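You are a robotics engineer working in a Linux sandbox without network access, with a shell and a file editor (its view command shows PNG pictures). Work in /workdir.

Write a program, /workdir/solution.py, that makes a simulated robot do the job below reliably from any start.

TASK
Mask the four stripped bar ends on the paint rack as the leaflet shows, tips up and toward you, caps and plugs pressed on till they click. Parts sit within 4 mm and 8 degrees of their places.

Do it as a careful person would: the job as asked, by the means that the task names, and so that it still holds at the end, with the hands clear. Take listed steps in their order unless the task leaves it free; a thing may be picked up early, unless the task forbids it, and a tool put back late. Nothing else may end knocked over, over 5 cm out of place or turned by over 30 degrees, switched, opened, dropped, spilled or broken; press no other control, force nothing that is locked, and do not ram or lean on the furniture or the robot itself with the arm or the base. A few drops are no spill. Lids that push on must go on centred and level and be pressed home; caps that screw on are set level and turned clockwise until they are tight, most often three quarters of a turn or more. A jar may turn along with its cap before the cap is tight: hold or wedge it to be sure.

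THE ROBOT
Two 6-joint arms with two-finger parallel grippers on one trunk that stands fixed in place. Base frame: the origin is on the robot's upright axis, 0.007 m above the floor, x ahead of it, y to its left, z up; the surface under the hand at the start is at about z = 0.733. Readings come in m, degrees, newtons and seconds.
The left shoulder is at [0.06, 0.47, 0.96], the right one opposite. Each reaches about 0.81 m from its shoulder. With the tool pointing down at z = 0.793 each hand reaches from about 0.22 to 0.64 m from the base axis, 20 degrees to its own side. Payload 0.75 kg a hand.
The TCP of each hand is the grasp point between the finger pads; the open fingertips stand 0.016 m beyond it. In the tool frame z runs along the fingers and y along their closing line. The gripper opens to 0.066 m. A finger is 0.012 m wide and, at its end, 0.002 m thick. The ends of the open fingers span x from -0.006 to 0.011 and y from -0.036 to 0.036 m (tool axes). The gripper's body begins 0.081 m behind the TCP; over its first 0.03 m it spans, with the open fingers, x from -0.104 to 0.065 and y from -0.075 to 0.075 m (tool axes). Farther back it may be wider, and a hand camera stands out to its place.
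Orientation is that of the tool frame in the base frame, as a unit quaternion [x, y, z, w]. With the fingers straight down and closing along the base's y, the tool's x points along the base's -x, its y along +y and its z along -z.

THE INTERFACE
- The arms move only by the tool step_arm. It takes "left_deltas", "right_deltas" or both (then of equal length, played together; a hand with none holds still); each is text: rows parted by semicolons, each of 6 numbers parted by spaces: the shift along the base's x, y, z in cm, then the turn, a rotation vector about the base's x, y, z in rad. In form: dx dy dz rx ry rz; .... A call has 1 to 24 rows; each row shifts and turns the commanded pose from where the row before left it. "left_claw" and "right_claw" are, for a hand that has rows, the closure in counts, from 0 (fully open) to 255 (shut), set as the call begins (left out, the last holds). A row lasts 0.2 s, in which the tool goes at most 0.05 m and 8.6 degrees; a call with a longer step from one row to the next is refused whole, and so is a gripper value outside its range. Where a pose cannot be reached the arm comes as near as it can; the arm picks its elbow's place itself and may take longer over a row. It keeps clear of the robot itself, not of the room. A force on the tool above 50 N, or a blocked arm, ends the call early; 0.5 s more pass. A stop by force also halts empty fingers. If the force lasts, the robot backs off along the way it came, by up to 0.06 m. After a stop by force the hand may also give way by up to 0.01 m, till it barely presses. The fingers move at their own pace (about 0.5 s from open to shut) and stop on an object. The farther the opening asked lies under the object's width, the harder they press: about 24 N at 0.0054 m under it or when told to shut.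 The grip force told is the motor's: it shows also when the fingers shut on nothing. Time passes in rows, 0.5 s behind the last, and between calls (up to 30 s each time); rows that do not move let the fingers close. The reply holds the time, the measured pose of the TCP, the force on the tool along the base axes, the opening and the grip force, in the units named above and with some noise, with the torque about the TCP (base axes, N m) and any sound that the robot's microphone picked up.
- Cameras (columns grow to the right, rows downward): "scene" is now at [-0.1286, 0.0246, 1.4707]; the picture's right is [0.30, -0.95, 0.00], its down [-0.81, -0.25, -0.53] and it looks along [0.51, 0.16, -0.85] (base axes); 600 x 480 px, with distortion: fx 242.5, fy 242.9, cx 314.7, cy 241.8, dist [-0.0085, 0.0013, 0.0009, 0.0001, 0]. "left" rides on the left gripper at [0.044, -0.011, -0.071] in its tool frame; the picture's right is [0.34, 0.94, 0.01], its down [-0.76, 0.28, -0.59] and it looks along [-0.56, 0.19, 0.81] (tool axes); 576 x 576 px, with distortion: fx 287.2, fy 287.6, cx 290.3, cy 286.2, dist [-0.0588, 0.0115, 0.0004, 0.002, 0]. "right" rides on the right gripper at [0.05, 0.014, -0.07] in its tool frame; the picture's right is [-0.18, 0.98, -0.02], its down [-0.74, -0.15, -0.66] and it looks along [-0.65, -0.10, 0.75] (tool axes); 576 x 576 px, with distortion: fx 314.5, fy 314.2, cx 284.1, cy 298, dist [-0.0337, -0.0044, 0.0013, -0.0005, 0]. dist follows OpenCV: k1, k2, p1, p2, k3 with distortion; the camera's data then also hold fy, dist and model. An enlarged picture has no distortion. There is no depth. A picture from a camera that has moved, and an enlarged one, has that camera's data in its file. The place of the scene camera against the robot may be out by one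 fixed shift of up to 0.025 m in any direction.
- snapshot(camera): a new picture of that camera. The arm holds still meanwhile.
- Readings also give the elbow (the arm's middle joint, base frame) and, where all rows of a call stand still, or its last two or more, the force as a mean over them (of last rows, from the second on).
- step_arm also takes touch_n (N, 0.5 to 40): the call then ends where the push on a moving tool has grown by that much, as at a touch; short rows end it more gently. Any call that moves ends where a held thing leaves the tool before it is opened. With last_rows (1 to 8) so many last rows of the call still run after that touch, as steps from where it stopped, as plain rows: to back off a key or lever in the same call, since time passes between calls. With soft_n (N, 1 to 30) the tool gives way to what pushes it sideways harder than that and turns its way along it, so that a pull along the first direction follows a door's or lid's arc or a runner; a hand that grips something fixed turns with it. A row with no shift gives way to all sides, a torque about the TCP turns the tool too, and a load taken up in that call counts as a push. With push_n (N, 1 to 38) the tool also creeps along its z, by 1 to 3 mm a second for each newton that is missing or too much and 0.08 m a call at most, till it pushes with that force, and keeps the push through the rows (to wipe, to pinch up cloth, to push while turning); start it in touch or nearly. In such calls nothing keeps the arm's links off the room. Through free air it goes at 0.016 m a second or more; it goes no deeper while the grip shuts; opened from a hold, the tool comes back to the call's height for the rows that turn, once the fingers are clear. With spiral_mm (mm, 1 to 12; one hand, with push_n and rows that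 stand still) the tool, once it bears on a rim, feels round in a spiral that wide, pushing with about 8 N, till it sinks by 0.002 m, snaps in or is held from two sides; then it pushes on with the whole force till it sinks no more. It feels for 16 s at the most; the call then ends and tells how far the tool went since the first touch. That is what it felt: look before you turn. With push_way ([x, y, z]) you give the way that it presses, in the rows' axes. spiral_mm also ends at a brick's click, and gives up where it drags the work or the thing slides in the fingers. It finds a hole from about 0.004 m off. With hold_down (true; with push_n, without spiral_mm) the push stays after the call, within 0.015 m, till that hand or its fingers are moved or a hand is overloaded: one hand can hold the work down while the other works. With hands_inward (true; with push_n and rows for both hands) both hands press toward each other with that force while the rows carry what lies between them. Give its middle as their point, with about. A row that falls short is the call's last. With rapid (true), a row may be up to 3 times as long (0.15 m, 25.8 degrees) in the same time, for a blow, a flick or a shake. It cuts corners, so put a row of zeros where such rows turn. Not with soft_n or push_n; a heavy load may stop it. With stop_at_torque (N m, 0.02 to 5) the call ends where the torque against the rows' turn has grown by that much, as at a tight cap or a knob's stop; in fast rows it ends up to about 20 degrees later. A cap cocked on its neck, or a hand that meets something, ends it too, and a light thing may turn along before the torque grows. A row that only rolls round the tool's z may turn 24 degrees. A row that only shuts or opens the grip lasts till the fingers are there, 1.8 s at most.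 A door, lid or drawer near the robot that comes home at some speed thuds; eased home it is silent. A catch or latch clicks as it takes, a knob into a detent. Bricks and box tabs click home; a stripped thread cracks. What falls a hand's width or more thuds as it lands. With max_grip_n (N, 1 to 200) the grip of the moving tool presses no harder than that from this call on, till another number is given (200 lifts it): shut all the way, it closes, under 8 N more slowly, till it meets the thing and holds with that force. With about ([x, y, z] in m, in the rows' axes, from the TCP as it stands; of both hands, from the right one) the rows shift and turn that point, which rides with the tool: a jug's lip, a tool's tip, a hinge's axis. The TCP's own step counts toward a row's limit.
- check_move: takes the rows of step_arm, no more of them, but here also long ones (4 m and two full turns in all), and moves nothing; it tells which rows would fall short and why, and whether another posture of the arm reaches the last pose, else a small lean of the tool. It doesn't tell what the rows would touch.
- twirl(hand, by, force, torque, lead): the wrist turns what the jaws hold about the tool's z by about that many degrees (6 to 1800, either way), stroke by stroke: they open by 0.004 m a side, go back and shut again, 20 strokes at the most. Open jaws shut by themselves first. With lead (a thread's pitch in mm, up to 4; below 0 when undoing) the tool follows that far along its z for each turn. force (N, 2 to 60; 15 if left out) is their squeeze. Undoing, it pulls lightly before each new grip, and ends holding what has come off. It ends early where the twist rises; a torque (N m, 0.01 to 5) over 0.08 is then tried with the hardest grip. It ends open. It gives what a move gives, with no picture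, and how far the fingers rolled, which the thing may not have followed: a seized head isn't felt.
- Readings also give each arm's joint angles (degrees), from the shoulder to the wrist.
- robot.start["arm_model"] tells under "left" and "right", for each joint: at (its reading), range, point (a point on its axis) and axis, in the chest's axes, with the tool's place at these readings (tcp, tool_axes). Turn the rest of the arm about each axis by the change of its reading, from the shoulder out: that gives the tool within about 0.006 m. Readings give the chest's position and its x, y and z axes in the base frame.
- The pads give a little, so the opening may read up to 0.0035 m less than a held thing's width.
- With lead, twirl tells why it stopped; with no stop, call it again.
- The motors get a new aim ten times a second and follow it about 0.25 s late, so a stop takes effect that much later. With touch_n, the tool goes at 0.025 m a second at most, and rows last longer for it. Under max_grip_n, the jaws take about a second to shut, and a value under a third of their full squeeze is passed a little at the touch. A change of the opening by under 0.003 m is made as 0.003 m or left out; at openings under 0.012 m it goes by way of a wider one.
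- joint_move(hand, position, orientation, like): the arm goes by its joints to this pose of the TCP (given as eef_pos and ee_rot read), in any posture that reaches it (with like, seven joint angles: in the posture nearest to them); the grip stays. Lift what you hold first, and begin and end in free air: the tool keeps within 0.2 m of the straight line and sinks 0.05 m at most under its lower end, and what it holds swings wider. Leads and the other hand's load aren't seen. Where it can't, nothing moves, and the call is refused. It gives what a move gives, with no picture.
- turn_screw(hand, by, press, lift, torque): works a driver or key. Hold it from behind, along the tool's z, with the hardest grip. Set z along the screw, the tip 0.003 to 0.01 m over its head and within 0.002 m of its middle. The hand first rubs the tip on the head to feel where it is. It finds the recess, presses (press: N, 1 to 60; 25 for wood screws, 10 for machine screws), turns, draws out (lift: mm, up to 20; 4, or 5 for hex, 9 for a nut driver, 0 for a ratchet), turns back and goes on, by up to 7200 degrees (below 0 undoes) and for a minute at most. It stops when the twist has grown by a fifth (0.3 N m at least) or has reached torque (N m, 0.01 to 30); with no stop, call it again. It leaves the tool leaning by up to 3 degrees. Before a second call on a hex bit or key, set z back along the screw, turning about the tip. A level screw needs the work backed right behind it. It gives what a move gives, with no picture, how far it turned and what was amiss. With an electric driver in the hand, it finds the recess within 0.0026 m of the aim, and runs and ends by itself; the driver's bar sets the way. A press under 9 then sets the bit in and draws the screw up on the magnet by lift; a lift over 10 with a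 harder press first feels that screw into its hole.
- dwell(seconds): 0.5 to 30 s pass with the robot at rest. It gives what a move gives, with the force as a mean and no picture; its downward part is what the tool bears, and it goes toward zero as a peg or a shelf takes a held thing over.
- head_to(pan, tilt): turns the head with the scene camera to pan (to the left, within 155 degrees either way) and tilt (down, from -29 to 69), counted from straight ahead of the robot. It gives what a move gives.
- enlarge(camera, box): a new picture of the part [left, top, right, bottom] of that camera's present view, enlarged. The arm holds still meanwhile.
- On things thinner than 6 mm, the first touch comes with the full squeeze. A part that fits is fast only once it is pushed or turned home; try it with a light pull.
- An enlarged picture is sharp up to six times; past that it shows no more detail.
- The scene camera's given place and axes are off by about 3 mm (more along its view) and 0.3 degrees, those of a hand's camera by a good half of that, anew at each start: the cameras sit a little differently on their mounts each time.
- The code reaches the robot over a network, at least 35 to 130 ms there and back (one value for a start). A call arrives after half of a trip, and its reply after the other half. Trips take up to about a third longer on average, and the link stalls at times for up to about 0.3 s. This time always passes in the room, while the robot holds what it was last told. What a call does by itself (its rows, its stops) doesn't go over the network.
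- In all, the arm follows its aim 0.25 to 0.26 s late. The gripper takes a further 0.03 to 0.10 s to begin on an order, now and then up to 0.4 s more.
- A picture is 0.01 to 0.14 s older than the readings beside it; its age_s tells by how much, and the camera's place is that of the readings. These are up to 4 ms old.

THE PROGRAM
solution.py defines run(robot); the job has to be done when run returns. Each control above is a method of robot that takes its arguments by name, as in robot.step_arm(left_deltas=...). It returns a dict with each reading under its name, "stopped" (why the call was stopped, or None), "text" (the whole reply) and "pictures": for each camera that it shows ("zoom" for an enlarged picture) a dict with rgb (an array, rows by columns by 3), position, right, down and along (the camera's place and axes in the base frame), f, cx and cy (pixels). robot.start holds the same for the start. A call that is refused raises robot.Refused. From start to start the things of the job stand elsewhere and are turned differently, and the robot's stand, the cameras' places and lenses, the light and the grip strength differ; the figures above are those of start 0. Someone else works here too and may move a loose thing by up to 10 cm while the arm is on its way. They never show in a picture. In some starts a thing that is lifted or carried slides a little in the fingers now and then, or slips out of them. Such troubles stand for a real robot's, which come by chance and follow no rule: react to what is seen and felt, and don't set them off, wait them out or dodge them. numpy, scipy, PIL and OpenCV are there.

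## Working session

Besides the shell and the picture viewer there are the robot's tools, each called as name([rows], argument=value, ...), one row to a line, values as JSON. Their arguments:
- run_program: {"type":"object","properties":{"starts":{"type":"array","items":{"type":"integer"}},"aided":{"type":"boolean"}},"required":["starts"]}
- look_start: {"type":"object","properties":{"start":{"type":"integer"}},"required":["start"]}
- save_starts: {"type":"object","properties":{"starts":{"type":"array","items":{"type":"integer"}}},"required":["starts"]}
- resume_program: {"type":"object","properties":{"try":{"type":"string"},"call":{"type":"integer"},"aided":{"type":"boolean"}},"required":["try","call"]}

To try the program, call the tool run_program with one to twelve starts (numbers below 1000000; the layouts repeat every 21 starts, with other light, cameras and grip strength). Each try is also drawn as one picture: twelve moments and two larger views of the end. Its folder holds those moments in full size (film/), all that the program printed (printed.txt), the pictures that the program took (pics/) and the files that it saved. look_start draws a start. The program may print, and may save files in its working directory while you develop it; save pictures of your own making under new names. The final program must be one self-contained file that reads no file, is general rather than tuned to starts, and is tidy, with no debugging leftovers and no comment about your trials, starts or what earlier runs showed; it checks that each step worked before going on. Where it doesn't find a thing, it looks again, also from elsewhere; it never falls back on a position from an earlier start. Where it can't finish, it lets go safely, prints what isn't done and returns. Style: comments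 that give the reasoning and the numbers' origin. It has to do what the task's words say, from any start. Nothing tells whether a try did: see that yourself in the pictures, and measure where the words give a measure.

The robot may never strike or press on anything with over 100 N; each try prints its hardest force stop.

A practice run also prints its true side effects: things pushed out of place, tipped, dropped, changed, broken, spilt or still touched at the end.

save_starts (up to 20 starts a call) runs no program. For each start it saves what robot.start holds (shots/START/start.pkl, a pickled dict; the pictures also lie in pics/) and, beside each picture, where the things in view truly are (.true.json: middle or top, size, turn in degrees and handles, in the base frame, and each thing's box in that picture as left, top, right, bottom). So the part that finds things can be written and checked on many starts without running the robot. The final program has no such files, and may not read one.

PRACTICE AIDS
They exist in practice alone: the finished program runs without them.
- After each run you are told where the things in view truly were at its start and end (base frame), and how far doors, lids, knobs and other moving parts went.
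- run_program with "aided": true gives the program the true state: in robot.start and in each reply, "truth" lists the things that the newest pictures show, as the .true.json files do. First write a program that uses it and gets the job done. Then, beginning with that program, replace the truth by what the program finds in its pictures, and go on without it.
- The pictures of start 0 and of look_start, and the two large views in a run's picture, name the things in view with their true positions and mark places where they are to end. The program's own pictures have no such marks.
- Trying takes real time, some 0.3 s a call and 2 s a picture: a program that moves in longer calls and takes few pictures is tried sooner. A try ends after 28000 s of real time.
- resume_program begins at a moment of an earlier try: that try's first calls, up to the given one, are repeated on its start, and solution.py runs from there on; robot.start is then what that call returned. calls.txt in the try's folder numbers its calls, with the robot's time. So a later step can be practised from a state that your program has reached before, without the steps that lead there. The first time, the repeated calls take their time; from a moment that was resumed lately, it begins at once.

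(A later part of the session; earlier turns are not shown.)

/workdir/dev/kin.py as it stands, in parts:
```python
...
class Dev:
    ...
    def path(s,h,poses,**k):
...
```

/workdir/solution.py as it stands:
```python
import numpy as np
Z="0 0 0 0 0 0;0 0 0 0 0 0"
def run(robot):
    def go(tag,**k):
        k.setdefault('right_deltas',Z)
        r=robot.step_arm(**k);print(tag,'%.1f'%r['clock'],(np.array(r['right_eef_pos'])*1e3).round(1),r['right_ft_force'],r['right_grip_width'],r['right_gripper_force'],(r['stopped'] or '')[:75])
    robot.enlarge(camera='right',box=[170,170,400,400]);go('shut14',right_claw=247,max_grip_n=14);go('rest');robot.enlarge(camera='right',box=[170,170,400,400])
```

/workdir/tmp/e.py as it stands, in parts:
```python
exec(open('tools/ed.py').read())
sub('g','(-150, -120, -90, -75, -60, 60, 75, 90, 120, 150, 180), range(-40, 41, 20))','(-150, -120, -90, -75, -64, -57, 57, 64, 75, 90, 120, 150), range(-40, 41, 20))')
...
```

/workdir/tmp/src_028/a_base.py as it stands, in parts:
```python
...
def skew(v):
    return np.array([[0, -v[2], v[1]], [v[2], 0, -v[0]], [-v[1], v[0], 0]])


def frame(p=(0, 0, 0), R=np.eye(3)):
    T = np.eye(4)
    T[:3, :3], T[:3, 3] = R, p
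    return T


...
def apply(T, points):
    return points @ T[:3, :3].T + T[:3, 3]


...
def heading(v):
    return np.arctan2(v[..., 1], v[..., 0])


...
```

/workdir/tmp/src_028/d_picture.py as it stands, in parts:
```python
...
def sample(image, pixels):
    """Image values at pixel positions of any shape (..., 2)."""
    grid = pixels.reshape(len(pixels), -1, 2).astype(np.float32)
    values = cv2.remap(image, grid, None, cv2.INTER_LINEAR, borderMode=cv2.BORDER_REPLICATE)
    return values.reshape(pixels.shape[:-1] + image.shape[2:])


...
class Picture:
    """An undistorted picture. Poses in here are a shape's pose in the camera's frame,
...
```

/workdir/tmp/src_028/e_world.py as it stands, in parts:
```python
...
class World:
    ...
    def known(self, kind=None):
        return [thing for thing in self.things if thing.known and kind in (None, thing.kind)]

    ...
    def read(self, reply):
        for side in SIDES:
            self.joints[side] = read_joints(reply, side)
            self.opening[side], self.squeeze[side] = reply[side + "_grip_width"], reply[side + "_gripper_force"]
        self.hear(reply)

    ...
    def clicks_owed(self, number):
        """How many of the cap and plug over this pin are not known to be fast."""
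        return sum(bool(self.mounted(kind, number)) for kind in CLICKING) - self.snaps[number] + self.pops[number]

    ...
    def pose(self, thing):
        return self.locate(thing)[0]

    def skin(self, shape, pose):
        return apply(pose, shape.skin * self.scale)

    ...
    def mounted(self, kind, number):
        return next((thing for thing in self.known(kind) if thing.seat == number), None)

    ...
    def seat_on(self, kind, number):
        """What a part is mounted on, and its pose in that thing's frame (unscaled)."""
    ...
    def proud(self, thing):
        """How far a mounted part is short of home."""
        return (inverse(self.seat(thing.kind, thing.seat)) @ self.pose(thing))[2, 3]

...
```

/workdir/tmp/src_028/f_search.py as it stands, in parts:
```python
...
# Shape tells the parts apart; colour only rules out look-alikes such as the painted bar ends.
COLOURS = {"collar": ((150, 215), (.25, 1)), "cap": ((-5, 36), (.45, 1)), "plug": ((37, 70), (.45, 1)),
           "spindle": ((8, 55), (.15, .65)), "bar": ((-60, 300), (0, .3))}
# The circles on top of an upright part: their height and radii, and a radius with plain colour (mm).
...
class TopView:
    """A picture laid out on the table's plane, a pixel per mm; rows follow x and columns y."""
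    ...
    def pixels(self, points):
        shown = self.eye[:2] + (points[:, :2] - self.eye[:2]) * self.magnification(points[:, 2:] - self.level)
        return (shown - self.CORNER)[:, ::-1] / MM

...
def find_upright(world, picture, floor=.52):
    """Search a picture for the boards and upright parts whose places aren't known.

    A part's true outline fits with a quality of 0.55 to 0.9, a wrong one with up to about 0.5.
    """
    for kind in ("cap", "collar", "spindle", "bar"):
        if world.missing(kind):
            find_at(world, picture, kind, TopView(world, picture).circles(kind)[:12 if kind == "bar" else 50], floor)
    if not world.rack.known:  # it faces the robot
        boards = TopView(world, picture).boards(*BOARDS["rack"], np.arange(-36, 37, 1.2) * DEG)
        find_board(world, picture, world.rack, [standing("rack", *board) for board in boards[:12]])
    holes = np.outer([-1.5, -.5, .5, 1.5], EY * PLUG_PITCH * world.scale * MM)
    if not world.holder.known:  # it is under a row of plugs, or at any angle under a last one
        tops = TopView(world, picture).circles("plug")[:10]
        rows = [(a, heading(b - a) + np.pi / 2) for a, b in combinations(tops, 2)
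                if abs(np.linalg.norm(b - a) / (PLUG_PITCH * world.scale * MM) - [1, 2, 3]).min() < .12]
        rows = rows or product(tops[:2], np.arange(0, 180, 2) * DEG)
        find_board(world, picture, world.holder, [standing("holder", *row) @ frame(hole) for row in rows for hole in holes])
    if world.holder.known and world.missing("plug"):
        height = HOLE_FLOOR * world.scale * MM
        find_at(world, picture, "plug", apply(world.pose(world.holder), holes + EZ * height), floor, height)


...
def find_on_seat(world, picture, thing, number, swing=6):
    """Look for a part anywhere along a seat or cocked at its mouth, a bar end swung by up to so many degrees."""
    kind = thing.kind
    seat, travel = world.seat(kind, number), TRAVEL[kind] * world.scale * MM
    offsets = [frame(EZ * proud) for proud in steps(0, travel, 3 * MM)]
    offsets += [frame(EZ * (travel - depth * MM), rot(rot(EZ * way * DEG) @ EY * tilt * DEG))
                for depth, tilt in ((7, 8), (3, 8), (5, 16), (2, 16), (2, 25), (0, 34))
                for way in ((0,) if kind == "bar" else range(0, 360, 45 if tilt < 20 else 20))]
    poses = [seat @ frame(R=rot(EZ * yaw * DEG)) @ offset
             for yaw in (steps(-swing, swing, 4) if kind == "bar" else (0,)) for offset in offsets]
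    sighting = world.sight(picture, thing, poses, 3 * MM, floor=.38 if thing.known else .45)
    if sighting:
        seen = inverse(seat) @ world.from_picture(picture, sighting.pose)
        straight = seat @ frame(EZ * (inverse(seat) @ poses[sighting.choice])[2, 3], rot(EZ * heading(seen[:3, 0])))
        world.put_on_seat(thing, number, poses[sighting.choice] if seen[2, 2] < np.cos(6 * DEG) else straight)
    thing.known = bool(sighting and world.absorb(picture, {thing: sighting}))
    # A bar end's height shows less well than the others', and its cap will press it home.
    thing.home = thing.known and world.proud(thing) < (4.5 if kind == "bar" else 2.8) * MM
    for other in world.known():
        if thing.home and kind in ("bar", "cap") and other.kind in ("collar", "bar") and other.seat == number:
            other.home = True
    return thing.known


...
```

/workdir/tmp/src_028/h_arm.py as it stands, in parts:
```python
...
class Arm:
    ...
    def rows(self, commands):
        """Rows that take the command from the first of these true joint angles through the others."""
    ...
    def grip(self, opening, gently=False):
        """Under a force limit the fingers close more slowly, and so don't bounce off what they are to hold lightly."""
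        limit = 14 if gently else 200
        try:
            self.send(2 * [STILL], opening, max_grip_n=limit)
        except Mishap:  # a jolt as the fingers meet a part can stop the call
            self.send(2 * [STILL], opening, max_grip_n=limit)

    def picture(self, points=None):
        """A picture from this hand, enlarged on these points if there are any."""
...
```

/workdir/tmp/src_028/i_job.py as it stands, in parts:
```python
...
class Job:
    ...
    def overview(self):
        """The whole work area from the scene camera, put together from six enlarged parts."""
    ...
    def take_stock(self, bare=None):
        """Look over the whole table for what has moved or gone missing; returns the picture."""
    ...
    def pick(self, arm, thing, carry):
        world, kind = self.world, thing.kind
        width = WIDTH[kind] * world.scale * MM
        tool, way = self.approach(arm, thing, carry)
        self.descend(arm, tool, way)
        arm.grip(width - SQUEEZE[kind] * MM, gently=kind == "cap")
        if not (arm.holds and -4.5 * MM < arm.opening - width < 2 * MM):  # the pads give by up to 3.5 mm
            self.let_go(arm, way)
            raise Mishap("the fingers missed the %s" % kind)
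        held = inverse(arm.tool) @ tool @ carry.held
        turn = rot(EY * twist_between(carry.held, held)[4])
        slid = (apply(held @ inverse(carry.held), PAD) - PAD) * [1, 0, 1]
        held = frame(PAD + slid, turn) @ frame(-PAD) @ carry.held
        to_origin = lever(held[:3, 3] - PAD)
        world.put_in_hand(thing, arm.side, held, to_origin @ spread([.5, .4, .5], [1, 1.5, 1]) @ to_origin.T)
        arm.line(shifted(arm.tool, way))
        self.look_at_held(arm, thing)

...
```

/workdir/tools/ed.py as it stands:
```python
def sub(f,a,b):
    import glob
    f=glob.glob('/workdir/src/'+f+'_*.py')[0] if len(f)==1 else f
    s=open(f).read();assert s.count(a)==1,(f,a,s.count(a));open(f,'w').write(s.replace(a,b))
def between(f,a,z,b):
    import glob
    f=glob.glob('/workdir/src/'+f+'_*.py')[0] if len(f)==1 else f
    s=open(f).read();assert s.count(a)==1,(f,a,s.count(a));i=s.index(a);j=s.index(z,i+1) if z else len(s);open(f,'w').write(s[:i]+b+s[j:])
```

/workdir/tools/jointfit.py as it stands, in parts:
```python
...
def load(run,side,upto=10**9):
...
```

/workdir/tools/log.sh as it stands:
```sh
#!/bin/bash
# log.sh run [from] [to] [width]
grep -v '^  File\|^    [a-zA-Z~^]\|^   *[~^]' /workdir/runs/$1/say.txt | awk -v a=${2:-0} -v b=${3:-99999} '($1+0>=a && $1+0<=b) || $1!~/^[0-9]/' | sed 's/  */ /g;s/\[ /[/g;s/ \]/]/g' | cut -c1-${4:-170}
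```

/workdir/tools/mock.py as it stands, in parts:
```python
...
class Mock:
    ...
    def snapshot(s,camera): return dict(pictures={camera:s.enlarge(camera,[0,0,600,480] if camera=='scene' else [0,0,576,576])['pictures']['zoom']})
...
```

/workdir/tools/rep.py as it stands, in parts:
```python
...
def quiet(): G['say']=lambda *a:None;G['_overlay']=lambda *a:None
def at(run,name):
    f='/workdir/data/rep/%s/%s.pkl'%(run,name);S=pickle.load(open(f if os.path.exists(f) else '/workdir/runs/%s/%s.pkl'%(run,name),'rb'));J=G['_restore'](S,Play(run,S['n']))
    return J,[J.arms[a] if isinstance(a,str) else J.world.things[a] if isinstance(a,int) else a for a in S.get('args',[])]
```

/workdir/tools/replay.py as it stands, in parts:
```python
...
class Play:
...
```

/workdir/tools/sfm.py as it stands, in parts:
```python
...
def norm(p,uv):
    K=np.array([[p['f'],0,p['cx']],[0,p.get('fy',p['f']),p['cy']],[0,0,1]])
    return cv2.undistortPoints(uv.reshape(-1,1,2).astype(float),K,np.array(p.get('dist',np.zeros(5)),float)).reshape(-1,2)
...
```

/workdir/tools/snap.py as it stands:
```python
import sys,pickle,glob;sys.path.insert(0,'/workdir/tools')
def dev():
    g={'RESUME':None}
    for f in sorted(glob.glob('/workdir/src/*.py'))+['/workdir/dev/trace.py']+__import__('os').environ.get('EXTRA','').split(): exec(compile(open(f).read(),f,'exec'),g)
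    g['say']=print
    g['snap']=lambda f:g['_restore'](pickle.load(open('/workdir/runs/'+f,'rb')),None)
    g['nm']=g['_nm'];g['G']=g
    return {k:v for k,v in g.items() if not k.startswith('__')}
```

```bash
cd /workdir && cat tools/replay.py tools/rep.py | cut -c1-330; sed -n '/def best_fit/,$p' src/d_picture.py
```

```text
# replay.py run : feeds the logged replies through the run's own solution.py; dumps data/rep/run/iNNNN.pkl (state before each inspect/take_stock/look_at_held) and colour samples
import sys,os,pickle,json,glob,shutil,cv2,numpy as np
def pic(f):
    d=json.load(open(f[:-3]+'json'));d['rgb']=cv2.imread(f)[:,:,::-1].copy();return d
class Play:
    class Refused(Exception): pass
    def __init__(s,run,n=0):
        s.d='/workdir/runs/'+run;s.L=pickle.load(open(s.d+'/log.pkl','rb'));s.n=n
        f=s.d+'/start.pkl';s.start=pickle.load(open(f if os.path.exists(f) else '/workdir/shots/%s/start.pkl'%run.split('start')[1],'rb'))
    def __getattr__(s,name):
        def f(**k):
            if s.n>=len(s.L): raise KeyboardInterrupt('end of log')
            nm,kk,r=s.L[s.n];s.n+=1
            if nm!=name: raise KeyboardInterrupt('diverged at %d %s/%s'%(s.n,nm,name))
            if name not in('enlarge','snapshot'): return dict(r,pictures={})
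            F=sorted(glob.glob(s.d+'/pics/*.png'),key=lambda p:int(os.path.basename(p).split('_')[0]));p=F[-1-sum(l[0] in('enlarge','snapshot') for l in s.L[s.n:])]
            return dict(r,pictures={os.path.basename(p)[:-4].split('_')[1]:pic(p)})
        return f
if __name__=='__main__':
    run=sys.argv[1];g={};exec(compile(open('/workdir/runs/%s/solution.py'%run).read(),'sol','exec'),g)
    out='/workdir/data/rep/'+run;shutil.rmtree(out,True);os.makedirs(out);os.chdir(out);g['_overlay']=lambda *a:None;D=g['_D'];J=g['Job'];W=g['World'];cols=[]
    def hook(name):
        f=getattr(J,name)
        def h(s,*a,**k):
            S=g['_snap'](s);S['args']=[x.side if isinstance(x,g['Arm']) else s.world.things.index(x) if isinstance(x,g['Thing']) else x for x in a];pickle.dump(S,open('%s%04d.pkl'%(name,D.n),'wb'));return f(s,*a,**k)
        setattr(J,name,h)
    for n in('inspect','take_stock','look_at_held','look_at_swing'): hook(n)
    ab=W.absorb
    def absorb(s,p,ss):
        r=ab(s,p,ss)
        for t,si in r.items():
            if t.kind in g['ORDER']:
                P=t.shape.skin[::7];P=g['apply'](si.pose,P[~t.shape.hides(g['inverse'](si.pose)[:3,3],P)]);px=p.project(P[p.shows(P,t)])
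                if len(px): cols.append((t.kind,p.camera,D.n,si.quality,g['sample'](p.smooth,px)))
        return r
    W.absorb=absorb
    try: g['run'](Play(run))
    except KeyboardInterrupt as e: print(e)
    pickle.dump(cols,open('cols.pkl','wb'));print(run,D.n)
# offline: J,args=at('020_start7','inspect0479') -> Job with the current code, fed by the recorded try
import sys,os,pickle,glob;sys.path.insert(0,'/workdir/tools')
from snap import *
from replay import Play
G=dev()['G'];globals().update({k:v for k,v in G.items() if not k.startswith('_')})
os.makedirs('/workdir/tmp/o',exist_ok=True);os.chdir('/workdir/tmp/o')
def quiet(): G['say']=lambda *a:None;G['_overlay']=lambda *a:None
def at(run,name):
    f='/workdir/data/rep/%s/%s.pkl'%(run,name);S=pickle.load(open(f if os.path.exists(f) else '/workdir/runs/%s/%s.pkl'%(run,name),'rb'));J=G['_restore'](S,Play(run,S['n']))
    return J,[J.arms[a] if isinstance(a,str) else J.world.things[a] if isinstance(a,int) else a for a in S.get('args',[])]
    def best_fit(self, shape, poses, reach, freedom, owner=None, tries=3):
        """The best fit from several rough poses, each of which may be off by `reach` across the view."""
        starts, best = [], None
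        for choice, pose in enumerate(poses):
            points, pixels, normals = self.outline(shape, pose, owner)
            if len(points) >= 20:
                depth = apply(pose, points)[:, 2].mean()
                scores, step = self.shift_scores(pixels, normals, reach * self.f / depth, MM * self.f / depth)
                _, score, _, cell = cv2.minMaxLoc(scores)
                shift = (np.array(cell) - len(scores) // 2) * step * depth / self.f
                starts.append((merit_of(score, len(points), owner), choice, shifted(pose, np.r_[shift, 0])))
        for _, choice, pose in sorted(starts, reverse=True)[:tries]:
            sighting = self.fit(shape, pose, freedom, owner)
            if sighting and not (best and best.merit >= sighting.merit):
                best, sighting.choice = sighting, choice
        return best


class Sighting:
    """A shape's fitted pose in one picture, with how firmly the picture holds each direction."""

    def __init__(self, pose, information, pull, quality, merit, middle):
        self.pose, self.merit = pose, merit
        self.quality = quality  # the share of its outline that lies on edges
        self.choice = 0         # which of the rough poses it was fitted from
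        # Shading and blur shift all edges of an outline together, which no number of points
        # averages out: about 0.1 mm across the view, 0.7 % in distance and 0.5 degrees.
        bias = spread(.1, .5)
        bias[:3, :3] += np.outer(middle, middle) * .007 ** 2 + np.eye(3) * (middle @ middle) * 2e-4 ** 2
        carry = lever(pose[:3, 3] - middle)
        damping = np.linalg.inv(np.eye(6) + information @ carry @ bias @ carry.T)
        information = damping @ information
        self.root = np.linalg.cholesky((information + information.T) / 2 + np.eye(6)).T
        self.rest = np.linalg.solve(self.root.T, damping @ pull)

    def misfit(self, pose):
        """How far a pose is from what was seen, in standard deviations (6 numbers)."""
        return self.rest - self.root @ twist_between(self.pose, pose)
```

View /workdir/runs/028_start239/o0717.jpg

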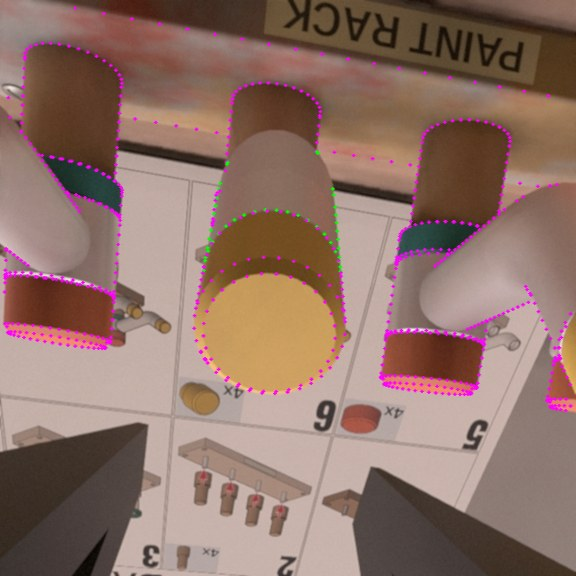

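```bash
cd /workdir && export OMP_NUM_THREADS=1; ls data/rep; (for r in 028_start239 028_start230 028_start231 028_start232 028_start233 028_start234 028_start235 028_start236 028_start237 028_start238; do timeout 400 python tools/replay.py $r > tmp/replay_$r.txt 2>&1; done) > /dev/null 2>&1 &
sleep 570; tail -qn1 tmp/replay_028*
```

```text
020_start0
020_start1
020_start2
020_start4
020_start5
020_start6
020_start7
020_start8
025_start213
025_start214
025_start222
027_start300
027_start301
027_start302
027_start304
027_start309
027_start310
028_start230 794
028_start231 668
028_start232 742
028_start233 725
028_start234 756
028_start235 861
028_start236 768
028_start239 824
```

```bash
cd /workdir && export OMP_NUM_THREADS=1; sleep 100; cat > tools/hues.py <<'E'
import pickle,glob,cv2,numpy as np
for f in sorted(glob.glob('/workdir/data/rep/*/cols.pkl')):
    C=pickle.load(open(f,'rb'));out=f.split('/')[-2].replace('_start',':').ljust(8)
    for kind in ('plug','cap','spindle','bar'):
        out+=' |'+kind[:2]
        for cam in ('scene','left','right'):
            S=[c[4] for c in C if c[0]==kind and c[1]==cam]
            if not S: out+='   -  ';continue
            h,s,v=cv2.cvtColor(np.float32(np.vstack(S)).reshape(-1,1,3)/255,cv2.COLOR_RGB2HSV)[:,0].T;h=(h+60)%360-60
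            out+=' %2.0f/%02.0f'%(np.median(h),100*np.median(s)) if kind!='bar' else ' %02.0f'%(100*np.median(s))
    print(out)
E
python tools/hues.py
```

```text
020:0    |pl 40/75 39/72 46/73 |ca  9/67 10/68 10/64 |sp 22/53 21/55 25/43 |ba 24 23 14
020:1    |pl 38/82 42/79 43/79 |ca 17/74 18/72 18/71 |sp 21/55 21/55 22/49 |ba 26 19 16
020:2    |pl 45/71 42/75 42/75 |ca 26/85 25/87 25/87 |sp 34/52 30/59 31/53 |ba 15 24 26
020:4    |pl 46/71 46/73 46/76 |ca 23/70 23/73 22/77 |sp 29/41 29/52 29/55 |ba 19 25 23
020:5    |pl 47/65 44/64 45/66 |ca 26/78 25/76 24/78 |sp 34/44 33/50 31/45 |ba 15 18 15
020:6    |pl 45/83 45/87 44/87 |ca 15/67 15/68 15/69 |sp 36/56 35/58 35/58 |ba 12 18 16
020:7    |pl 48/74 47/76 49/75 |ca 19/83 19/80 20/84 |sp 26/46 27/50 28/46 |ba 18 15 14
020:8    |pl 42/83 40/78 40/75 |ca 25/77 24/79 24/78 |sp 34/56 33/63 34/58 |ba 11 16 12
025:213  |pl 42/73 44/70 45/84 |ca 15/76 15/69 15/78 |sp 23/57 27/48 25/56 |ba 30 14 24
025:214  |pl 41/82 44/78 42/87 |ca 23/88 24/79 22/92 |sp 29/45 30/42 26/50 |ba 22 13 23
025:222  |pl 40/77 36/72 38/84 |ca 17/71 16/74 16/75 |sp 33/61 31/69 31/66 |ba 31 35 35
027:300  |pl 49/68 50/75 51/74 |ca 16/68 16/71 16/72 |sp 39/51 38/56 38/54 |ba 18 25 23
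027:301  |pl 40/79 40/73 38/72 |ca 17/77 17/72 17/76 |sp 34/54 35/55 35/54 |ba 19 18 19
027:302  |pl 45/80 44/79 50/77 |ca 16/76 16/77 17/75 |sp 38/53 37/60 45/47 |ba 20 20 12
027:304  |pl 44/92 45/89 46/89 |ca 22/81 22/80 23/83 |sp 25/54 25/57 25/56 |ba 27 27 27
027:309  |pl 42/75 43/84 38/82 |ca 24/80 23/81 23/84 |sp 29/52 29/58 28/56 |ba 21 22 28
027:310  |pl 45/89 45/91 43/87 |ca 12/76 10/75 12/74 |sp 25/48 25/54 26/48 |ba 26 30 24
028:230  |pl 36/76 35/76 34/77 |ca 10/76 11/75 10/78 |sp 25/55 28/60 26/57 |ba 24 27 26
028:231  |pl 39/81 42/80 43/79 |ca 15/75 15/70 16/71 |sp 24/60 26/61 28/51 |ba 39 31 29
028:232  |pl 51/67 56/71 53/72 |ca 16/70 15/68 16/68 |sp 32/40 31/42 34/38 |ba 13 09 13
028:233  |pl 52/61 51/67 47/66 |ca 28/75 27/75 27/78 |sp 34/40 31/44 31/43 |ba 12 14 18
028:234  |pl 41/64 40/63 42/70 |ca 22/82 22/79 22/85 |sp 32/47 34/44 33/50 |ba 25 20 24
028:235  |pl 47/77 40/80 42/86 |ca 14/67 13/71 11/74 |sp 27/49 23/56 22/60 |ba 15 24 25
028:236  |pl 40/80 35/84 39/87 |ca 20/79 18/82 19/79 |sp 23/42 21/56 22/41 |ba 22 34 21
028:237  |pl 39/61 36/71 42/71 |ca 23/76 23/80 23/82 |sp 23/41 23/49 25/45 |ba 11 20 13
028:238  |pl 53/87 53/88 55/87 |ca 26/78 26/77 27/80 |sp 35/45 34/48 37/44 |ba 22 23 20
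028:239  |pl 35/69 33/70 35/69 |ca 14/67 13/67 14/69 |sp 24/55 23/60 25/53 |ba 24 27 23
```

```bash
cd /workdir && cat tools/first.py | cut -c1-400; ls shots | wc -l; ls runs/*/log.pkl | wc -l
```

```text
# first.py : qualities of the bars adopted from each run's first overview
import sys,time;sys.path.insert(0,'/workdir/tools')
from rep import *
quiet();ad=G['adopt'];Q=[]
def adopt(W,p,t,s,*a,**k): ad(W,p,t,s,*a,**k);Q.append((t.kind,s.quality,t.known))
G['adopt']=adopt
for d in sorted(glob.glob('/workdir/runs/02[0157]_start*'))[int(sys.argv[1])::2]:
    run=d.split('/')[-1];R=Play(run);J=Job(R);J.park=lambda *a:None;R.n=next(i for i,l in enumerate(R.L) if l[0]=='snapshot');Q.clear()
    J.wide=Picture('scene',R.snapshot()['pictures']['scene']);find_upright(J.world,J.overview())
    print(run[9:]+':'+','.join('%.0f'%(100*q) for k,q,_ in Q if k=='bar')+('' if len(J.world.known())==22 else '(%d)'%len(J.world.known())),end=' ',flush=True)
60
73
```

```bash
cd /workdir && export OMP_NUM_THREADS=1; cat > tools/tops.py <<'E'
# tops.py : the tops' colours in each run's first overview; caches the overviews in data/ov
import sys,time;sys.path.insert(0,'/workdir/tools')
from rep import *
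quiet();os.makedirs('/workdir/data/ov',exist_ok=True);rows={k:[] for k in ORDER};seen=set()
for d in sorted(glob.glob('/workdir/runs/0*_start*'))[::-1]:
    run=d.split('/')[-1];n=run.split('start')[1]
    if n in seen or not os.path.exists(d+'/log.pkl'): continue
    try:
        R=Play(run);J=Job(R);J.park=lambda *a:None;R.n=next(i for i,l in enumerate(R.L) if l[0]=='snapshot')
        J.wide=Picture('scene',R.snapshot()['pictures']['scene']);p=J.overview()
    except BaseException as e: continue
    seen.add(n);W=J.world;find_upright(W,p);view=TopView(W,p);med=np.median(view.rgb[view.covered>0][::50])
    if len(W.known())<22: print(run,'known',len(W.known()))
    for t in W.known():
        if t.kind in ORDER:
            h,_,r=TOP_CIRCLES[t.kind];a=np.arange(16)*np.pi/8;c=np.median(sample(view.rgb,view.pixels(apply(W.pose(t),np.c_[r*np.cos(a),r*np.sin(a),a*0+(h if t.kind!='plug' else t.shape.skin[:,2].max()/MM)]*MM*W.scale))),0)
            H,S,V=cv2.cvtColor(np.float32(c).reshape(1,1,3)/255,cv2.COLOR_RGB2HSV)[0,0];rows[t.kind].append(((H+60)%360-60,S,V,c.min()/med,int(n)))
for k,r in rows.items():
    r=np.array(r);print(k,len(r))
    for j,nm_ in enumerate(('hue','sat','val','min/med')):
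        o=np.argsort(r[:,j]);print('   ',nm_,'mean %.2f sd %.2f'%(r[:,j].mean(),r[:,j].std()),'low',[(round(r[i,j],2),int(r[i,4])) for i in o[[0,4,8]]],'high',[(round(r[i,j],2),int(r[i,4])) for i in o[[-1,-5,-9]]])
E
timeout 570 python -u tools/tops.py 2>&1 | sed 's/np.float64//g'
```

```text
spindle 176
    hue mean 31.29 sd 5.32 low [((19.37), 1), ((22.46), 1), ((23.37), 0)] high [((43.54), 300), ((41.93), 300), ((40.57), 233)]
    sat mean 0.41 sd 0.06 low [((0.26), 233), ((0.28), 208), ((0.3), 237)] high [((0.55), 231), ((0.53), 222), ((0.51), 231)]
    val mean 0.81 sd 0.11 low [((0.6), 301), ((0.62), 207), ((0.64), 301)] high [((1.0), 304), ((1.0), 13), ((0.99), 213)]
    min/med mean 1.26 sd 0.19 low [((0.91), 9), ((0.94), 302), ((0.98), 14)] high [((1.83), 234), ((1.65), 11), ((1.61), 212)]
collar 176
    hue mean 180.04 sd 8.34 low [((159.02), 302), ((162.91), 13), ((164.0), 231)] high [((195.0), 18), ((194.48), 11), ((190.56), 237)]
    sat mean 0.55 sd 0.06 low [((0.37), 231), ((0.42), 211), ((0.44), 231)] high [((0.68), 235), ((0.67), 235), ((0.66), 236)]
    val mean 0.60 sd 0.07 low [((0.38), 231), ((0.48), 1), ((0.49), 301)] high [((0.85), 237), ((0.77), 213), ((0.74), 4)]
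    min/med mean 0.70 sd 0.12 low [((0.44), 208), ((0.49), 8), ((0.52), 236)] high [((1.07), 212), ((0.99), 17), ((0.92), 0)]
bar 176
    hue mean 73.84 sd 94.50 low [((-60.0), 16), ((-38.57), 10), ((-26.47), 0)] high [((296.67), 7), ((276.0), 4), ((266.47), 7)]
    sat mean 0.07 sd 0.05 low [((0.0), 14), ((0.01), 8), ((0.02), 2)] high [((0.29), 231), ((0.21), 231), ((0.17), 222)]
    val mean 0.76 sd 0.14 low [((0.51), 234), ((0.53), 235), ((0.55), 300)] high [((1.0), 230), ((1.0), 16), ((0.99), 239)]
    min/med mean 1.85 sd 0.39 low [((1.01), 231), ((1.21), 9), ((1.28), 237)] high [((2.81), 11), ((2.67), 301), ((2.52), 1)]
cap 176
    hue mean 18.93 sd 5.11 low [((8.1), 0), ((9.5), 207), ((10.48), 230)] high [((28.61), 233), ((28.38), 233), ((26.59), 2)]
    sat mean 0.74 sd 0.07 low [((0.61), 235), ((0.63), 11), ((0.65), 18)] high [((0.98), 17), ((0.89), 214), ((0.86), 2)]
    val mean 0.86 sd 0.10 low [((0.62), 8), ((0.67), 301), ((0.7), 16)] high [((1.0), 304), ((1.0), 213), ((1.0), 13)]
    min/med mean 0.58 sd 0.17 low [((0.05), 17), ((0.24), 14), ((0.3), 2)] high [((1.04), 0), ((0.93), 10), ((0.86), 235)]
plug 176
    hue mean 46.20 sd 5.30 low [((37.31), 239), ((37.88), 15), ((38.39), 15)] high [((57.53), 232), ((56.0), 300), ((55.64), 213)]
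    sat mean 0.75 sd 0.08 low [((0.56), 18), ((0.59), 233), ((0.61), 233)] high [((0.93), 304), ((0.91), 310), ((0.89), 238)]
    val mean 0.87 sd 0.09 low [((0.67), 235), ((0.69), 301), ((0.71), 300)] high [((1.0), 208), ((1.0), 310), ((1.0), 213)]
    min/med mean 0.56 sd 0.18 low [((0.18), 304), ((0.22), 304), ((0.24), 3)] high [((1.08), 234), ((0.97), 18), ((0.86), 5)]
```

```bash
cd /workdir && export OMP_NUM_THREADS=1 && python - <<'E'
exec(open('tools/ed.py').read())
sub('f','''COLOURS = {"collar": ((150, 215), (.25, 1)), "cap": ((-5, 36), (.45, 1)), "plug": ((37, 70), (.45, 1)),
           "spindle": ((8, 55), (.15, .65)), "bar": ((-60, 300), (0, .3))}''','''COLOURS = {"collar": ((140, 220), (.22, 1)), "cap": ((-5, 39), (.45, 1)), "plug": ((27, 70), (.45, 1)),
           "spindle": ((8, 55), (.15, .68)), "bar": ((-60, 300), (0, .38))}''')
sub('f','[:12 if kind == "bar" else 50]','[:18 if kind == "bar" else 50]')
sub('f','''    # A bar end's height shows less well than the others', and its cap will press it home.
    thing.home = thing.known and world.proud(thing) < (4.5 if kind == "bar" else 2.8) * MM
''','''    # A click tells more than a picture. A bar end's height shows poorly, and its cap will press it home.
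    slack = 7 if kind in CLICKING and world.clicks_owed(number) <= 0 else 4.5 if kind == "bar" else 2.8
    thing.home = thing.known and world.proud(thing) < slack * MM
''')
sub('i','''gently=kind == "cap")''','''gently=kind in ("cap", "collar"))''')
sub('h','''"""Under a force limit the fingers close more slowly, and so don't bounce off what they are to hold lightly."""''','''"""Under a force limit the fingers close more slowly, and so don't strike what they are to hold lightly."""''')
E
sed -i 's/02\[0157\]_start/02[01578]_start/' tools/first.py
timeout 280 python -u tools/first.py 0; echo;  timeout 280 python -u tools/first.py 1
```

```text
0:84,82,78,75 2:77,75,73,71 5:79,76,72,69 7:79,77,67,57 10:72,70,70,59 13:82,77,68,60 15:83,82,80,77 17:86,82,69,59 207:86,82,77,77 210:85,84,80,76 212:84,82,80,80 214:83,76,67,66 300:82,74,71,67 302:80,75,71,61 309:80,77,77,66 230:87,85,78,69 232:76,71,71,68 234:84,82,78,73 236:79,77,70,68 238:85,85,83,63 
1:78,74,73,71 4:84,80,74,74 6:86,83,79,77 8:80,76,71,57 11:82,78,77,65 14:79,78,78,69 16:84,77,76,70 9:76,74,71,69 208:82,82,67,59 211:72,71,71,66 213:85,82,80,77 222:81,76,71,70 301:84,79,79,55 304:76,75,72,57 310:83,76,70,65 231:77,66,66,60 233:78,78,77,73 235:84,78,66,66 237:80,74,71,69 239:80,76,71,62 
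```

```bash
cd /workdir && export OMP_NUM_THREADS=1 && timeout 560 python -u tools/stock.py $(cat tmp/cases.txt) 028_start239:717 | sed 's/  */ /g' | tr '\n' ' ' | sed 's/s \([0-9]\)/s\n\1/g' | cut -c1-150
```

```text
300:217  collar3 q 0.74 m 2.54 known 1 [ 0.39 -0.162 0.742] x [ 1. 0. -0.] z [ 0. -0. 1.]  missing [] 0.9s
300:453  cap0 q 0.86 m 2.76 known 1 [0.448 0.033 0.743] x [ 1. -0. -0.] z [ 0. -0. 1.]  missing [] 0.9s
300:497  bar1 q 0.77 m 17.49 known 1 [ 0.604 -0.163 0.771] x [-0.97 -0.01 -0.25] z [-0.25 0.18 0.95]  missing [] 30.2s
301:97  spindle2 q 0.79 m 12.85 known 1 [0.543 0.07 0.752] x [-0.02 0.08 -1. ] z [ 0.13 -0.99 -0.09]  missing [] 1.9s
302:47  collar0 q 0.74 m 2.54 known 1 [ 0.388 -0.179 0.737] x [ 1. -0. -0.] z [0. 0. 1.]  missing [] 0.5s
302:67  spindle2 q 0.86 m 14.29 known 1 [ 0.476 -0.015 0.754] x [ 0.05 0.06 -1. ] z [-0.6 -0.8 -0.08]  missing [] 2.2s
302:415  bar2 q 0.77 m 15.03 known 1 [ 0.584 -0.263 0.753] x [-0.99 0.06 -0.08] z [-0.07 -0.99 0.09]  missing [] 27.3s
302:424  bar2 q 0.76 m 15.06 known 1 [ 0.584 -0.264 0.753] x [-1. 0.06 -0.07] z [-0.07 -0.99 0.09]  missing [] 27.3s
304:133  spindle2 q 0.79 m 12.89 known 1 [0.416 0.201 0.76 ] x [ 0.08 -0.05 -1. ] z [-0.83 0.56 -0.09]  missing [] 1.7s
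304:240  collar1 q 0.79 m 2.71 known 1 [0.505 0.071 0.743] x [ 1. -0. -0.] z [ 0. -0. 1.]  missing [] 0.7s
304:260  collar0 q 0.75 m 2.58 known 1 [ 0.496 -0.171 0.744] x [1. 0. 0.] z [-0. -0. 1.]  missing [] 0.7s
304:330  cap1 q 0.82 m 2.63 known 1 [0.362 0.09 0.744] x [ 1. 0. -0.] z [ 0. -0. 1.]  missing [] 0.9s
304:419  missing ['bar3'] 28.6s
309:106  spindle0 q 0.68 m 11.95 known 1 [ 0.603 -0.321 0.755] x [ 0.07 -0.04 -1. ] z [-0.88 0.47 -0.08]  missing [] 1.8s
309:176  collar2 q 0.74 m 2.55 known 1 [0.323 0.064 0.741] x [ 1. -0. -0.] z [ 0. -0. 1.]  missing [] 0.8s
309:192  collar2 q 0.75 m 2.56 known 1 [0.324 0.067 0.74 ] x [ 1. -0. -0.] z [ 0. -0. 1.]  missing [] 0.8s
309:353  bar2 q 0.82 m 3.18 known 1 [0.534 0.174 0.741] x [-0.92 -0.39 -0.02] z [-0.01 -0.01 1. ]  missing [] 5.6s
309:581  cap0 q 0.88 m 2.80 known 1 [ 0.485 -0.168 0.741] x [ 1. -0. -0.] z [ 0. -0. 1.]  missing [] 1.0s
309:805  plug3 q 0.68 m 2.11 known 1 [ 0.34 -0.092 0.745] x [1. 0. 0.] z [-0. 0. 1.]  missing [] 0.9s
310:77  missing [] 0.5s
310:247  collar3 q 0.80 m 2.76 known 1 [0.424 0.278 0.746] x [ 1. 0. -0.] z [ 0. -0. 1.]  missing [] 0.6s
310:424  missing ['collar1'] 2.3s
310:512  cap1 q 0.81 m 2.60 known 1 [0.267 0.301 0.746] x [ 1. -0. -0.] z [0. 0. 1.]  missing [] 1.2s
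310:852  plug0 q 0.73 m 8.49 known 1 [0.336 0.037 0.746] x [ 1. -0. 0.] z [-0. -0. 1.]  missing [] 1.1s
028_start239:717  plug2 q 0.77 m 2.42 known 1 [0.46 0.231 0.741] x [ 1. 0. -0.] z [0. 0. 1.]  missing [] 0.8s 
```

```bash
cd /workdir; tools/log.sh 028_start231 508 545 170 | grep -v " see \| held \| sight " | head -30; echo; tools/log.sh 028_start238 515 548 150 | grep -v " see \| travel " | head -40
```

```text
 508 785.3 travel left [0.3 0.45 1.043] [1. 0.4 4.1] [-0.1 -0.4 0.1] q [-5. -22. 115. -0. 87. -5.] cpu 0.0
 514 785.3 search_by_hand ..
 514 785.3 PLAN (plug2,carry(left 1.3 pitch 16 from [0.441 -0.006 0.738] to [0.438 0.201 0.82]),2) cpu 8.7
 514 785.3 pick left plug2 carry(left 1.3 pitch 16 from [0.441 -0.006 0.738] to [0.438 0.201 0.82])
 515 801.1 travel left [0.441 -0.007 0.815] [-0.9 -0.5 -2.5] [0.2 0.3 0.3] q [-49. 52. 56. -8. 58. 26.] cpu 0.0
 517 803.9 line [0.4408 -0.0069 0.7714] [-1.6 3.5 -3.4] [0.8 0.4 -0.1] F [-6.2 6.8 3.9] w 32.9/0.0
 518 805.1 settle 1 [3.1 -4.4 4.3] [-1.2 -0.7 -0.1] q [-49. 56. 56. -8. 52. 27.]
 519 808.0 line [0.4408 -0.0069 0.8154] [-1.1 1.1 -1.9] [0.2 0.1 -0.4] F [1.2 -0.6 -7.8] w 32.9/0.0
 520 809.6 line [0.4408 -0.0069 0.8154] [-0.6 0.2 0.8] [0.1 0.1 -0.1] F [-16. 17.6 2.1] w 32.9/0.0
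 520 809.6 MISHAP the fingers met something on their way down
 520 809.6 free_hands
 520 809.6 take_stock
 520 809.6 overview
 521 815.1 travel left [0.3 0.45 1.043] [0.9 0.8 2.9] [0.1 -0. 0.3] q [-5. -22. 115. 0. 87. -5.] cpu 0.0
 527 815.1 search_by_hand ..
 527 815.1 PLAN (plug2,carry(left 1.6 pitch 32 from [0.441 -0.006 0.738] to [0.428 0.263 0.819]),3) cpu 9.0
 527 815.1 pick left plug2 carry(left 1.6 pitch 32 from [0.441 -0.006 0.738] to [0.428 0.263 0.819])
 529 833.2 travel left [0.438 -0.005 0.816] [-1.4 -0.1 -2.9] [0.3 0.1 0.2] q [-58. 46. 72. 32. 41. -60.] cpu 0.1
 531 836.0 line [0.4385 -0.0055 0.7722] [0.5 -0.9 0.9] [-0.4 -0.1 -0.3] F [-5.5 9.4 5.2] w 32.9/0.1
 534 839.7 settle 3 [1. -0.1 0.] [-0.2 -0.4 -0.2] q [-58. 51. 72. 35. 36. -65.]
 535 841.0 grip 14.7 F [-9.3 13.3 3.8] w 20.8/20.0
 536 843.4 line [0.4396 -0.0059 0.8166] [1. -0.7 -1.5] [-0.1 -0.3 0.2] F [-0.3 2.1 -7.9] w 20.8/20.5
 537 843.4 mount left plug2 carry(left 1.6 pitch 32 from [0.441 -0.006 0.738] to [0.428 0.263 0.819]) 3
 539 851.4 travel left [0.377 0.256 0.855] [-1.3 -0.3 2.5] [0.5 0.4 -0.7] q [-63. 34. 138. -69. -81. 12.] cpu 0.1
 541 853.6 line [0.3861 0.2563 0.8514] [0.4 0.2 0.1] [-0.2 0. 0.4] F [-4.8 5. 7.6] w 21.3/20.8
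 541 853.6 settle 0 [0.4 0.2 0.1] [-0.2 0. 0.4] q [-61. 35. 136. -67. -81. 12.]
 543 855.3 settle 1 [0.1 -0.4 -0.3] [0.1 0.1 -0.3] q [-60. 37. 136. -66. -81. 12.]
 545 857.8 slide 10.0/1.1 7.7/0.6

 521 873.9 settle 7 [0.4 -0.6 -0.8] [0.4 -0.2 -0.] q [-37. 51. 57. 1. 39. 2.]
 527 882.9 slide 4.4/1.9 2.3/1.9 2.2/1.0 1.3/1.8* 1.2/1.7* -1.3/2.1*
 528 882.9 sight cap0 q 0.67 #31/69 [1.7 -0.3 4.1] [-0.6 -14.7 -0.2]
 528 882.9 held cap0 [5.6 -0.3 17.9] [0. -0. -0.] w 31.9
 530 886.1 grip 42.5 F [1. -1.1 0.1] w 42.2/0.1
 531 888.2 line [0.5937 0.0772 0.8611] [-1. 0.3 -1.7] [0.1 0.9 0.2] F [2.1 -1.7 -6.9] w 42.2/0.0
 532 888.2 sight cap0 q 0.65 #27/72 [-0.9 0.1 3.5] [17.9 -5.9 -142.8]
 532 888.2 inspect cap0 proud 3.5 home False owed 1 skew [0.7]
 532 888.2 press cap0
 534 891.8 sight cap0 q 0.65 #35/72 [0. 0.1 -0.1] [1.1 0.5 0.]
 534 891.8 inspect cap0 proud 3.8 home False owed 1 skew [1.4]
 534 891.8 remount cap0
 534 891.8 pick left cap0 carry(left 1.5 pitch 32 from [0.599 0.074 0.818] to [0.599 0.073 0.814])
 536 894.4 sight cap0 q 0.65 #27/72 [-0.1 -0.1 -0.4] [-0.4 -1. -0.]
 536 894.4 inspect cap0 proud 3.4 home False owed 1 skew [1.5]
 537 896.6 line [0.5922 0.0835 0.8747] [0.5 -0.4 -2.1] [-0.1 -0.4 0.1] F [-14.4 12.4 2.7] w 42.2/0.1
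 538 899.0 line [0.592 0.0777 0.8402] [0. -0.9 1.6] [-0.2 0.1 -0.4] F [-10.4 10. 5.] w 42.2/0.1
 539 900.2 settle 1 [0.2 -0.2 1.] [-0.3 0.1 -0.] q [-43. 49. 67. 44. 31. -75.]
 540 901.9 grip 29.6 F [3.2 -4.3 4.] w 31.9/12.6
 541 904.3 line [0.5924 0.0848 0.8844] [-0.5 -0. -1.3] [-0.1 0.2 -0.1] F [-2. 1.2 -7.2] w 31.9/12.1
 542 904.3 sight cap0 q 0.71 #34/69 [1.4 -0.2 -1.9] [-1.1 -2.8 -0.]
 542 904.3 held cap0 [10.6 -0.2 23.] [0.8 -2.7 -0.5] w 31.9
 542 904.3 mount left cap0 carry(left 1.5 pitch 32 from [0.599 0.074 0.818] to [0.599 0.073 0.814]) 3
 544 908.1 sight cap0 q 0.74 #57/69 [0.4 0.1 -0.3] [-0.1 -0.3 0.]
 544 908.1 held cap0 [10.4 -0.2 23.3] [0.8 -2.9 -0.5] w 31.9
 545 910.5 line [0.5974 0.0743 0.856] [1.2 0.3 -2.3] [0.2 -0.2 -0.] F [-22.4 17.3 -0.2] w 31.9/12.1
 545 910.5 settle 0 [1.2 0.3 -2.3] [0.2 -0.2 -0.] q [-37. 54. 48. 1. 49. 1.]
 546 910.5 sight cap0 q 0.75 #58/69 [0.1 0. -0.1] [-0. -0. 0.1]
 546 910.5 held cap0 [10.4 -0.2 23.3] [0.8 -3. -0.5] w 31.9
```

```bash
cd /workdir && export OMP_NUM_THREADS=1 && cat > tools/ends.py <<'E'
# ends.py run... : each plug's offset (along, across, up in mm) from its nominal place on the rack after the last look
import sys,time;sys.path.insert(0,'/workdir/tools')
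from rep import *
quiet()
for run in sys.argv[1:]:
    name=sorted(glob.glob('/workdir/data/rep/%s/take_stock*.pkl'%run))[-1].split('/')[-1][:-4];J,_=at(run,name);W=J.world;J.take_stock();out=run
    for n in range(4):
        T=W.pose(W.rack)
        for k in ('spindle','bar','plug'):
            L=W.seat_on(k,n)[1];T=T@frame(L[:3,3]*W.scale,L[:3,:3])
        mid=EZ*13*MM*W.scale;P=apply(W.pose(W.mounted('plug',n)),mid);d=W.pose(W.rack)[:3,:3].T@(P-apply(T,mid))/MM
        out+='\n   %s off %s |%.1f| skew %.1f'%(P.round(4),d.round(1),np.linalg.norm(d),W.skew(W.mounted('bar',n))/DEG)
    print(out,' rack yaw %.2f'%(heading(W.pose(W.rack)[:3,0])/DEG))
E
timeout 500 python -u tools/ends.py $(ls runs | grep ^028) | sed 's/  */ /g'
```

```text
028_start230
 [ 0.4712 -0.1807 0.8392] off [-2.4 -0.4 -3.6] |4.3| skew 0.4
 [ 0.4727 -0.1145 0.8394] off [-2.4 -1.1 -3.4] |4.3| skew 0.4
 [ 0.4749 -0.0434 0.84 ] off [-1.9 3.1 -2.8] |4.6| skew -1.4
 [0.4761 0.0213 0.8388] off [-2.2 1. -4. ] |4.7| skew -0.4 rack yaw -1.33
028_start231
 [0.4458 0.0718 0.8283] off [-3. -1.6 -2.9] |4.5| skew 0.3
 [0.4362 0.1362 0.8283] off [-2.8 -0.1 -2.9] |4.1| skew 0.1
 [0.426 0.2006 0.8285] off [-3.3 1.5 -2.6] |4.5| skew -0.7
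 [0.418 0.2609 0.8276] off [-2.1 -1.4 -3.5] |4.3| skew 0.5 rack yaw 8.62
028_start232
 [0.4586 0.012 0.8275] off [-2.2 -0.7 -3.7] |4.4| skew 0.3
 [0.4536 0.0729 0.8277] off [-2. 2.1 -3.4] |4.4| skew -1.0
 [0.4489 0.1289 0.8277] off [-2. -0.2 -3.4] |4.0| skew 0.0
 [0.4437 0.1881 0.8278] off [-2.2 0.9 -3.2] |4.0| skew -0.6 rack yaw 4.84
028_start233
 [ 0.52 -0.043 0.8268] off [-2.1 -0.4 -3. ] |3.7| skew 0.2
 [0.5157 0.0131 0.8269] off [-2. -1.9 -2.9] |4.0| skew 0.9
 [0.5107 0.0748 0.8273] off [-2.3 2.3 -2.5] |4.1| skew -1.4
 [0.5058 0.131 0.8275] off [-2.8 0.9 -2.3] |3.7| skew -0.5 rack yaw 4.44
028_start234
 [ 0.4726 -0.191 0.834 ] off [-2.3 -0.5 -3.8] |4.5| skew 0.3
 [ 0.4814 -0.1322 0.8342] off [-2.1 0.7 -3.6] |4.2| skew -0.9
 [ 0.489 -0.078 0.8346] off [-2.3 -2.8 -3.1] |4.7| skew 1.4
 [ 0.4975 -0.021 0.8341] off [-2.1 -3.2 -3.6] |5.2| skew 1.5 rack yaw -8.27
028_start235
 [ 0.4526 -0.2134 0.8309] off [-1.8 -2.5 -4.1] |5.1| skew 1.1
 [ 0.4633 -0.1539 0.8308] off [-2. -2.6 -4.1] |5.3| skew 1.3
 [ 0.4743 -0.0914 0.8322] off [-2.4 0.4 -2.8] |3.7| skew 0.1
 [ 0.4852 -0.0324 0.8309] off [-2.4 -0.3 -4.1] |4.8| skew 0.3 rack yaw -10.39
028_start236
 [0.5162 0.0181 0.8305] off [-1.7 -2.7 -3.2] |4.5| skew 1.8
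 [0.5125 0.0756 0.8308] off [-1.9 -3.5 -3. ] |5.0| skew 2.0
 [0.5086 0.1407 0.8308] off [-1.9 3.1 -3.1] |4.8| skew -1.4
 [0.5049 0.1951 0.8318] off [-2.3 -0.9 -2.2] |3.3| skew 0.3 rack yaw 3.46
028_start237
 [ 0.4681 -0.1882 0.8376] off [-1.7 -2.7 -3.5] |4.7| skew 1.3
 [ 0.4714 -0.1197 0.8384] off [-2.3 1.1 -2.8] |3.8| skew -0.5
 [ 0.4746 -0.0568 0.8363] off [-2.8 -0.7 -5. ] |5.8| skew 0.2
 [0.479 0.0052 0.8381] off [-2. -3.2 -3.3] |5.1| skew 1.4 rack yaw -3.35
028_start238
 [ 0.477 -0.1098 0.824 ] off [-1.8 -1.9 -3.6] |4.4| skew 1.0
 [ 0.4788 -0.0457 0.8241] off [-2. 0.5 -3.4] |4.0| skew -0.1
 [0.4809 0.017 0.8241] off [-1.8 1.5 -3.4] |4.2| skew -0.6
 [0.4834 0.0796 0.8239] off [-1.4 2.5 -3.5] |4.5| skew -1.2 rack yaw -1.82
028_start239
 [ 0.4593 -0.1081 0.8306] off [-2. 0.1 -3.2] |3.8| skew 0.2
 [ 0.4561 -0.0472 0.8282] off [-2.7 -2.5 -5.6] |6.7| skew 1.0
 [0.454 0.0164 0.8308] off [-2.3 -2.3 -3.1] |4.5| skew 0.8
 [0.4516 0.0822 0.8306] off [-2.1 -0. -3.2] |3.9| skew 0.0 rack yaw 2.31
```

```bash
cd /workdir; python - <<'E'
import json,glob
f=glob.glob('shots/0/pics/*scene*.true.json')[0];d=json.load(open(f))
print(type(d), list(d)[:5] if isinstance(d,dict) else len(d))
L=d if isinstance(d,list) else d.get('things',d)
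ks=set()
for t in L: ks|=set(t)
print(ks)
for t in L:
    if any(w in t.get('name','') for w in ('plug','stripped','rack')): print(t)
E
```

```text
<class 'dict'> ['time_s', 'things']
{'box', 'tilt', 'size', 'centre', 'name', 'foot_top_z', 'yaw'}
{'name': 'stripped bar end', 'centre': [0.471, 0.433, 0.755], 'size': [0.092, 0.034, 0.135], 'yaw': -172.0, 'tilt': 51, 'foot_top_z': [0.676, 0.833], 'box': [248, 175, 266, 202]}
{'name': 'stripped bar end', 'centre': [0.479, 0.366, 0.755], 'size': [0.092, 0.034, 0.135], 'yaw': -163.0, 'tilt': 51, 'foot_top_z': [0.676, 0.833], 'box': [268, 177, 280, 204]}
{'name': 'stripped bar end', 'centre': [0.318, 0.243, 0.755], 'size': [0.092, 0.034, 0.135], 'yaw': -107.0, 'tilt': 51, 'foot_top_z': [0.676, 0.833], 'box': [272, 219, 308, 241]}
{'name': 'stripped bar end', 'centre': [0.52, -0.068, 0.755], 'size': [0.092, 0.034, 0.135], 'yaw': 174.0, 'tilt': 51, 'foot_top_z': [0.676, 0.833], 'box': [378, 194, 393, 222]}
{'name': 'masking plug', 'centre': [0.576, 0.023, 0.752], 'size': [0.023, 0.023, 0.028], 'yaw': -91.0, 'tilt': 0, 'foot_top_z': [0.738, 0.766], 'box': [361, 188, 368, 195]}
{'name': 'masking plug', 'centre': [0.53, 0.012, 0.752], 'size': [0.023, 0.023, 0.028], 'yaw': 173.0, 'tilt': 0, 'foot_top_z': [0.738, 0.766], 'box': [362, 196, 369, 204]}
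```

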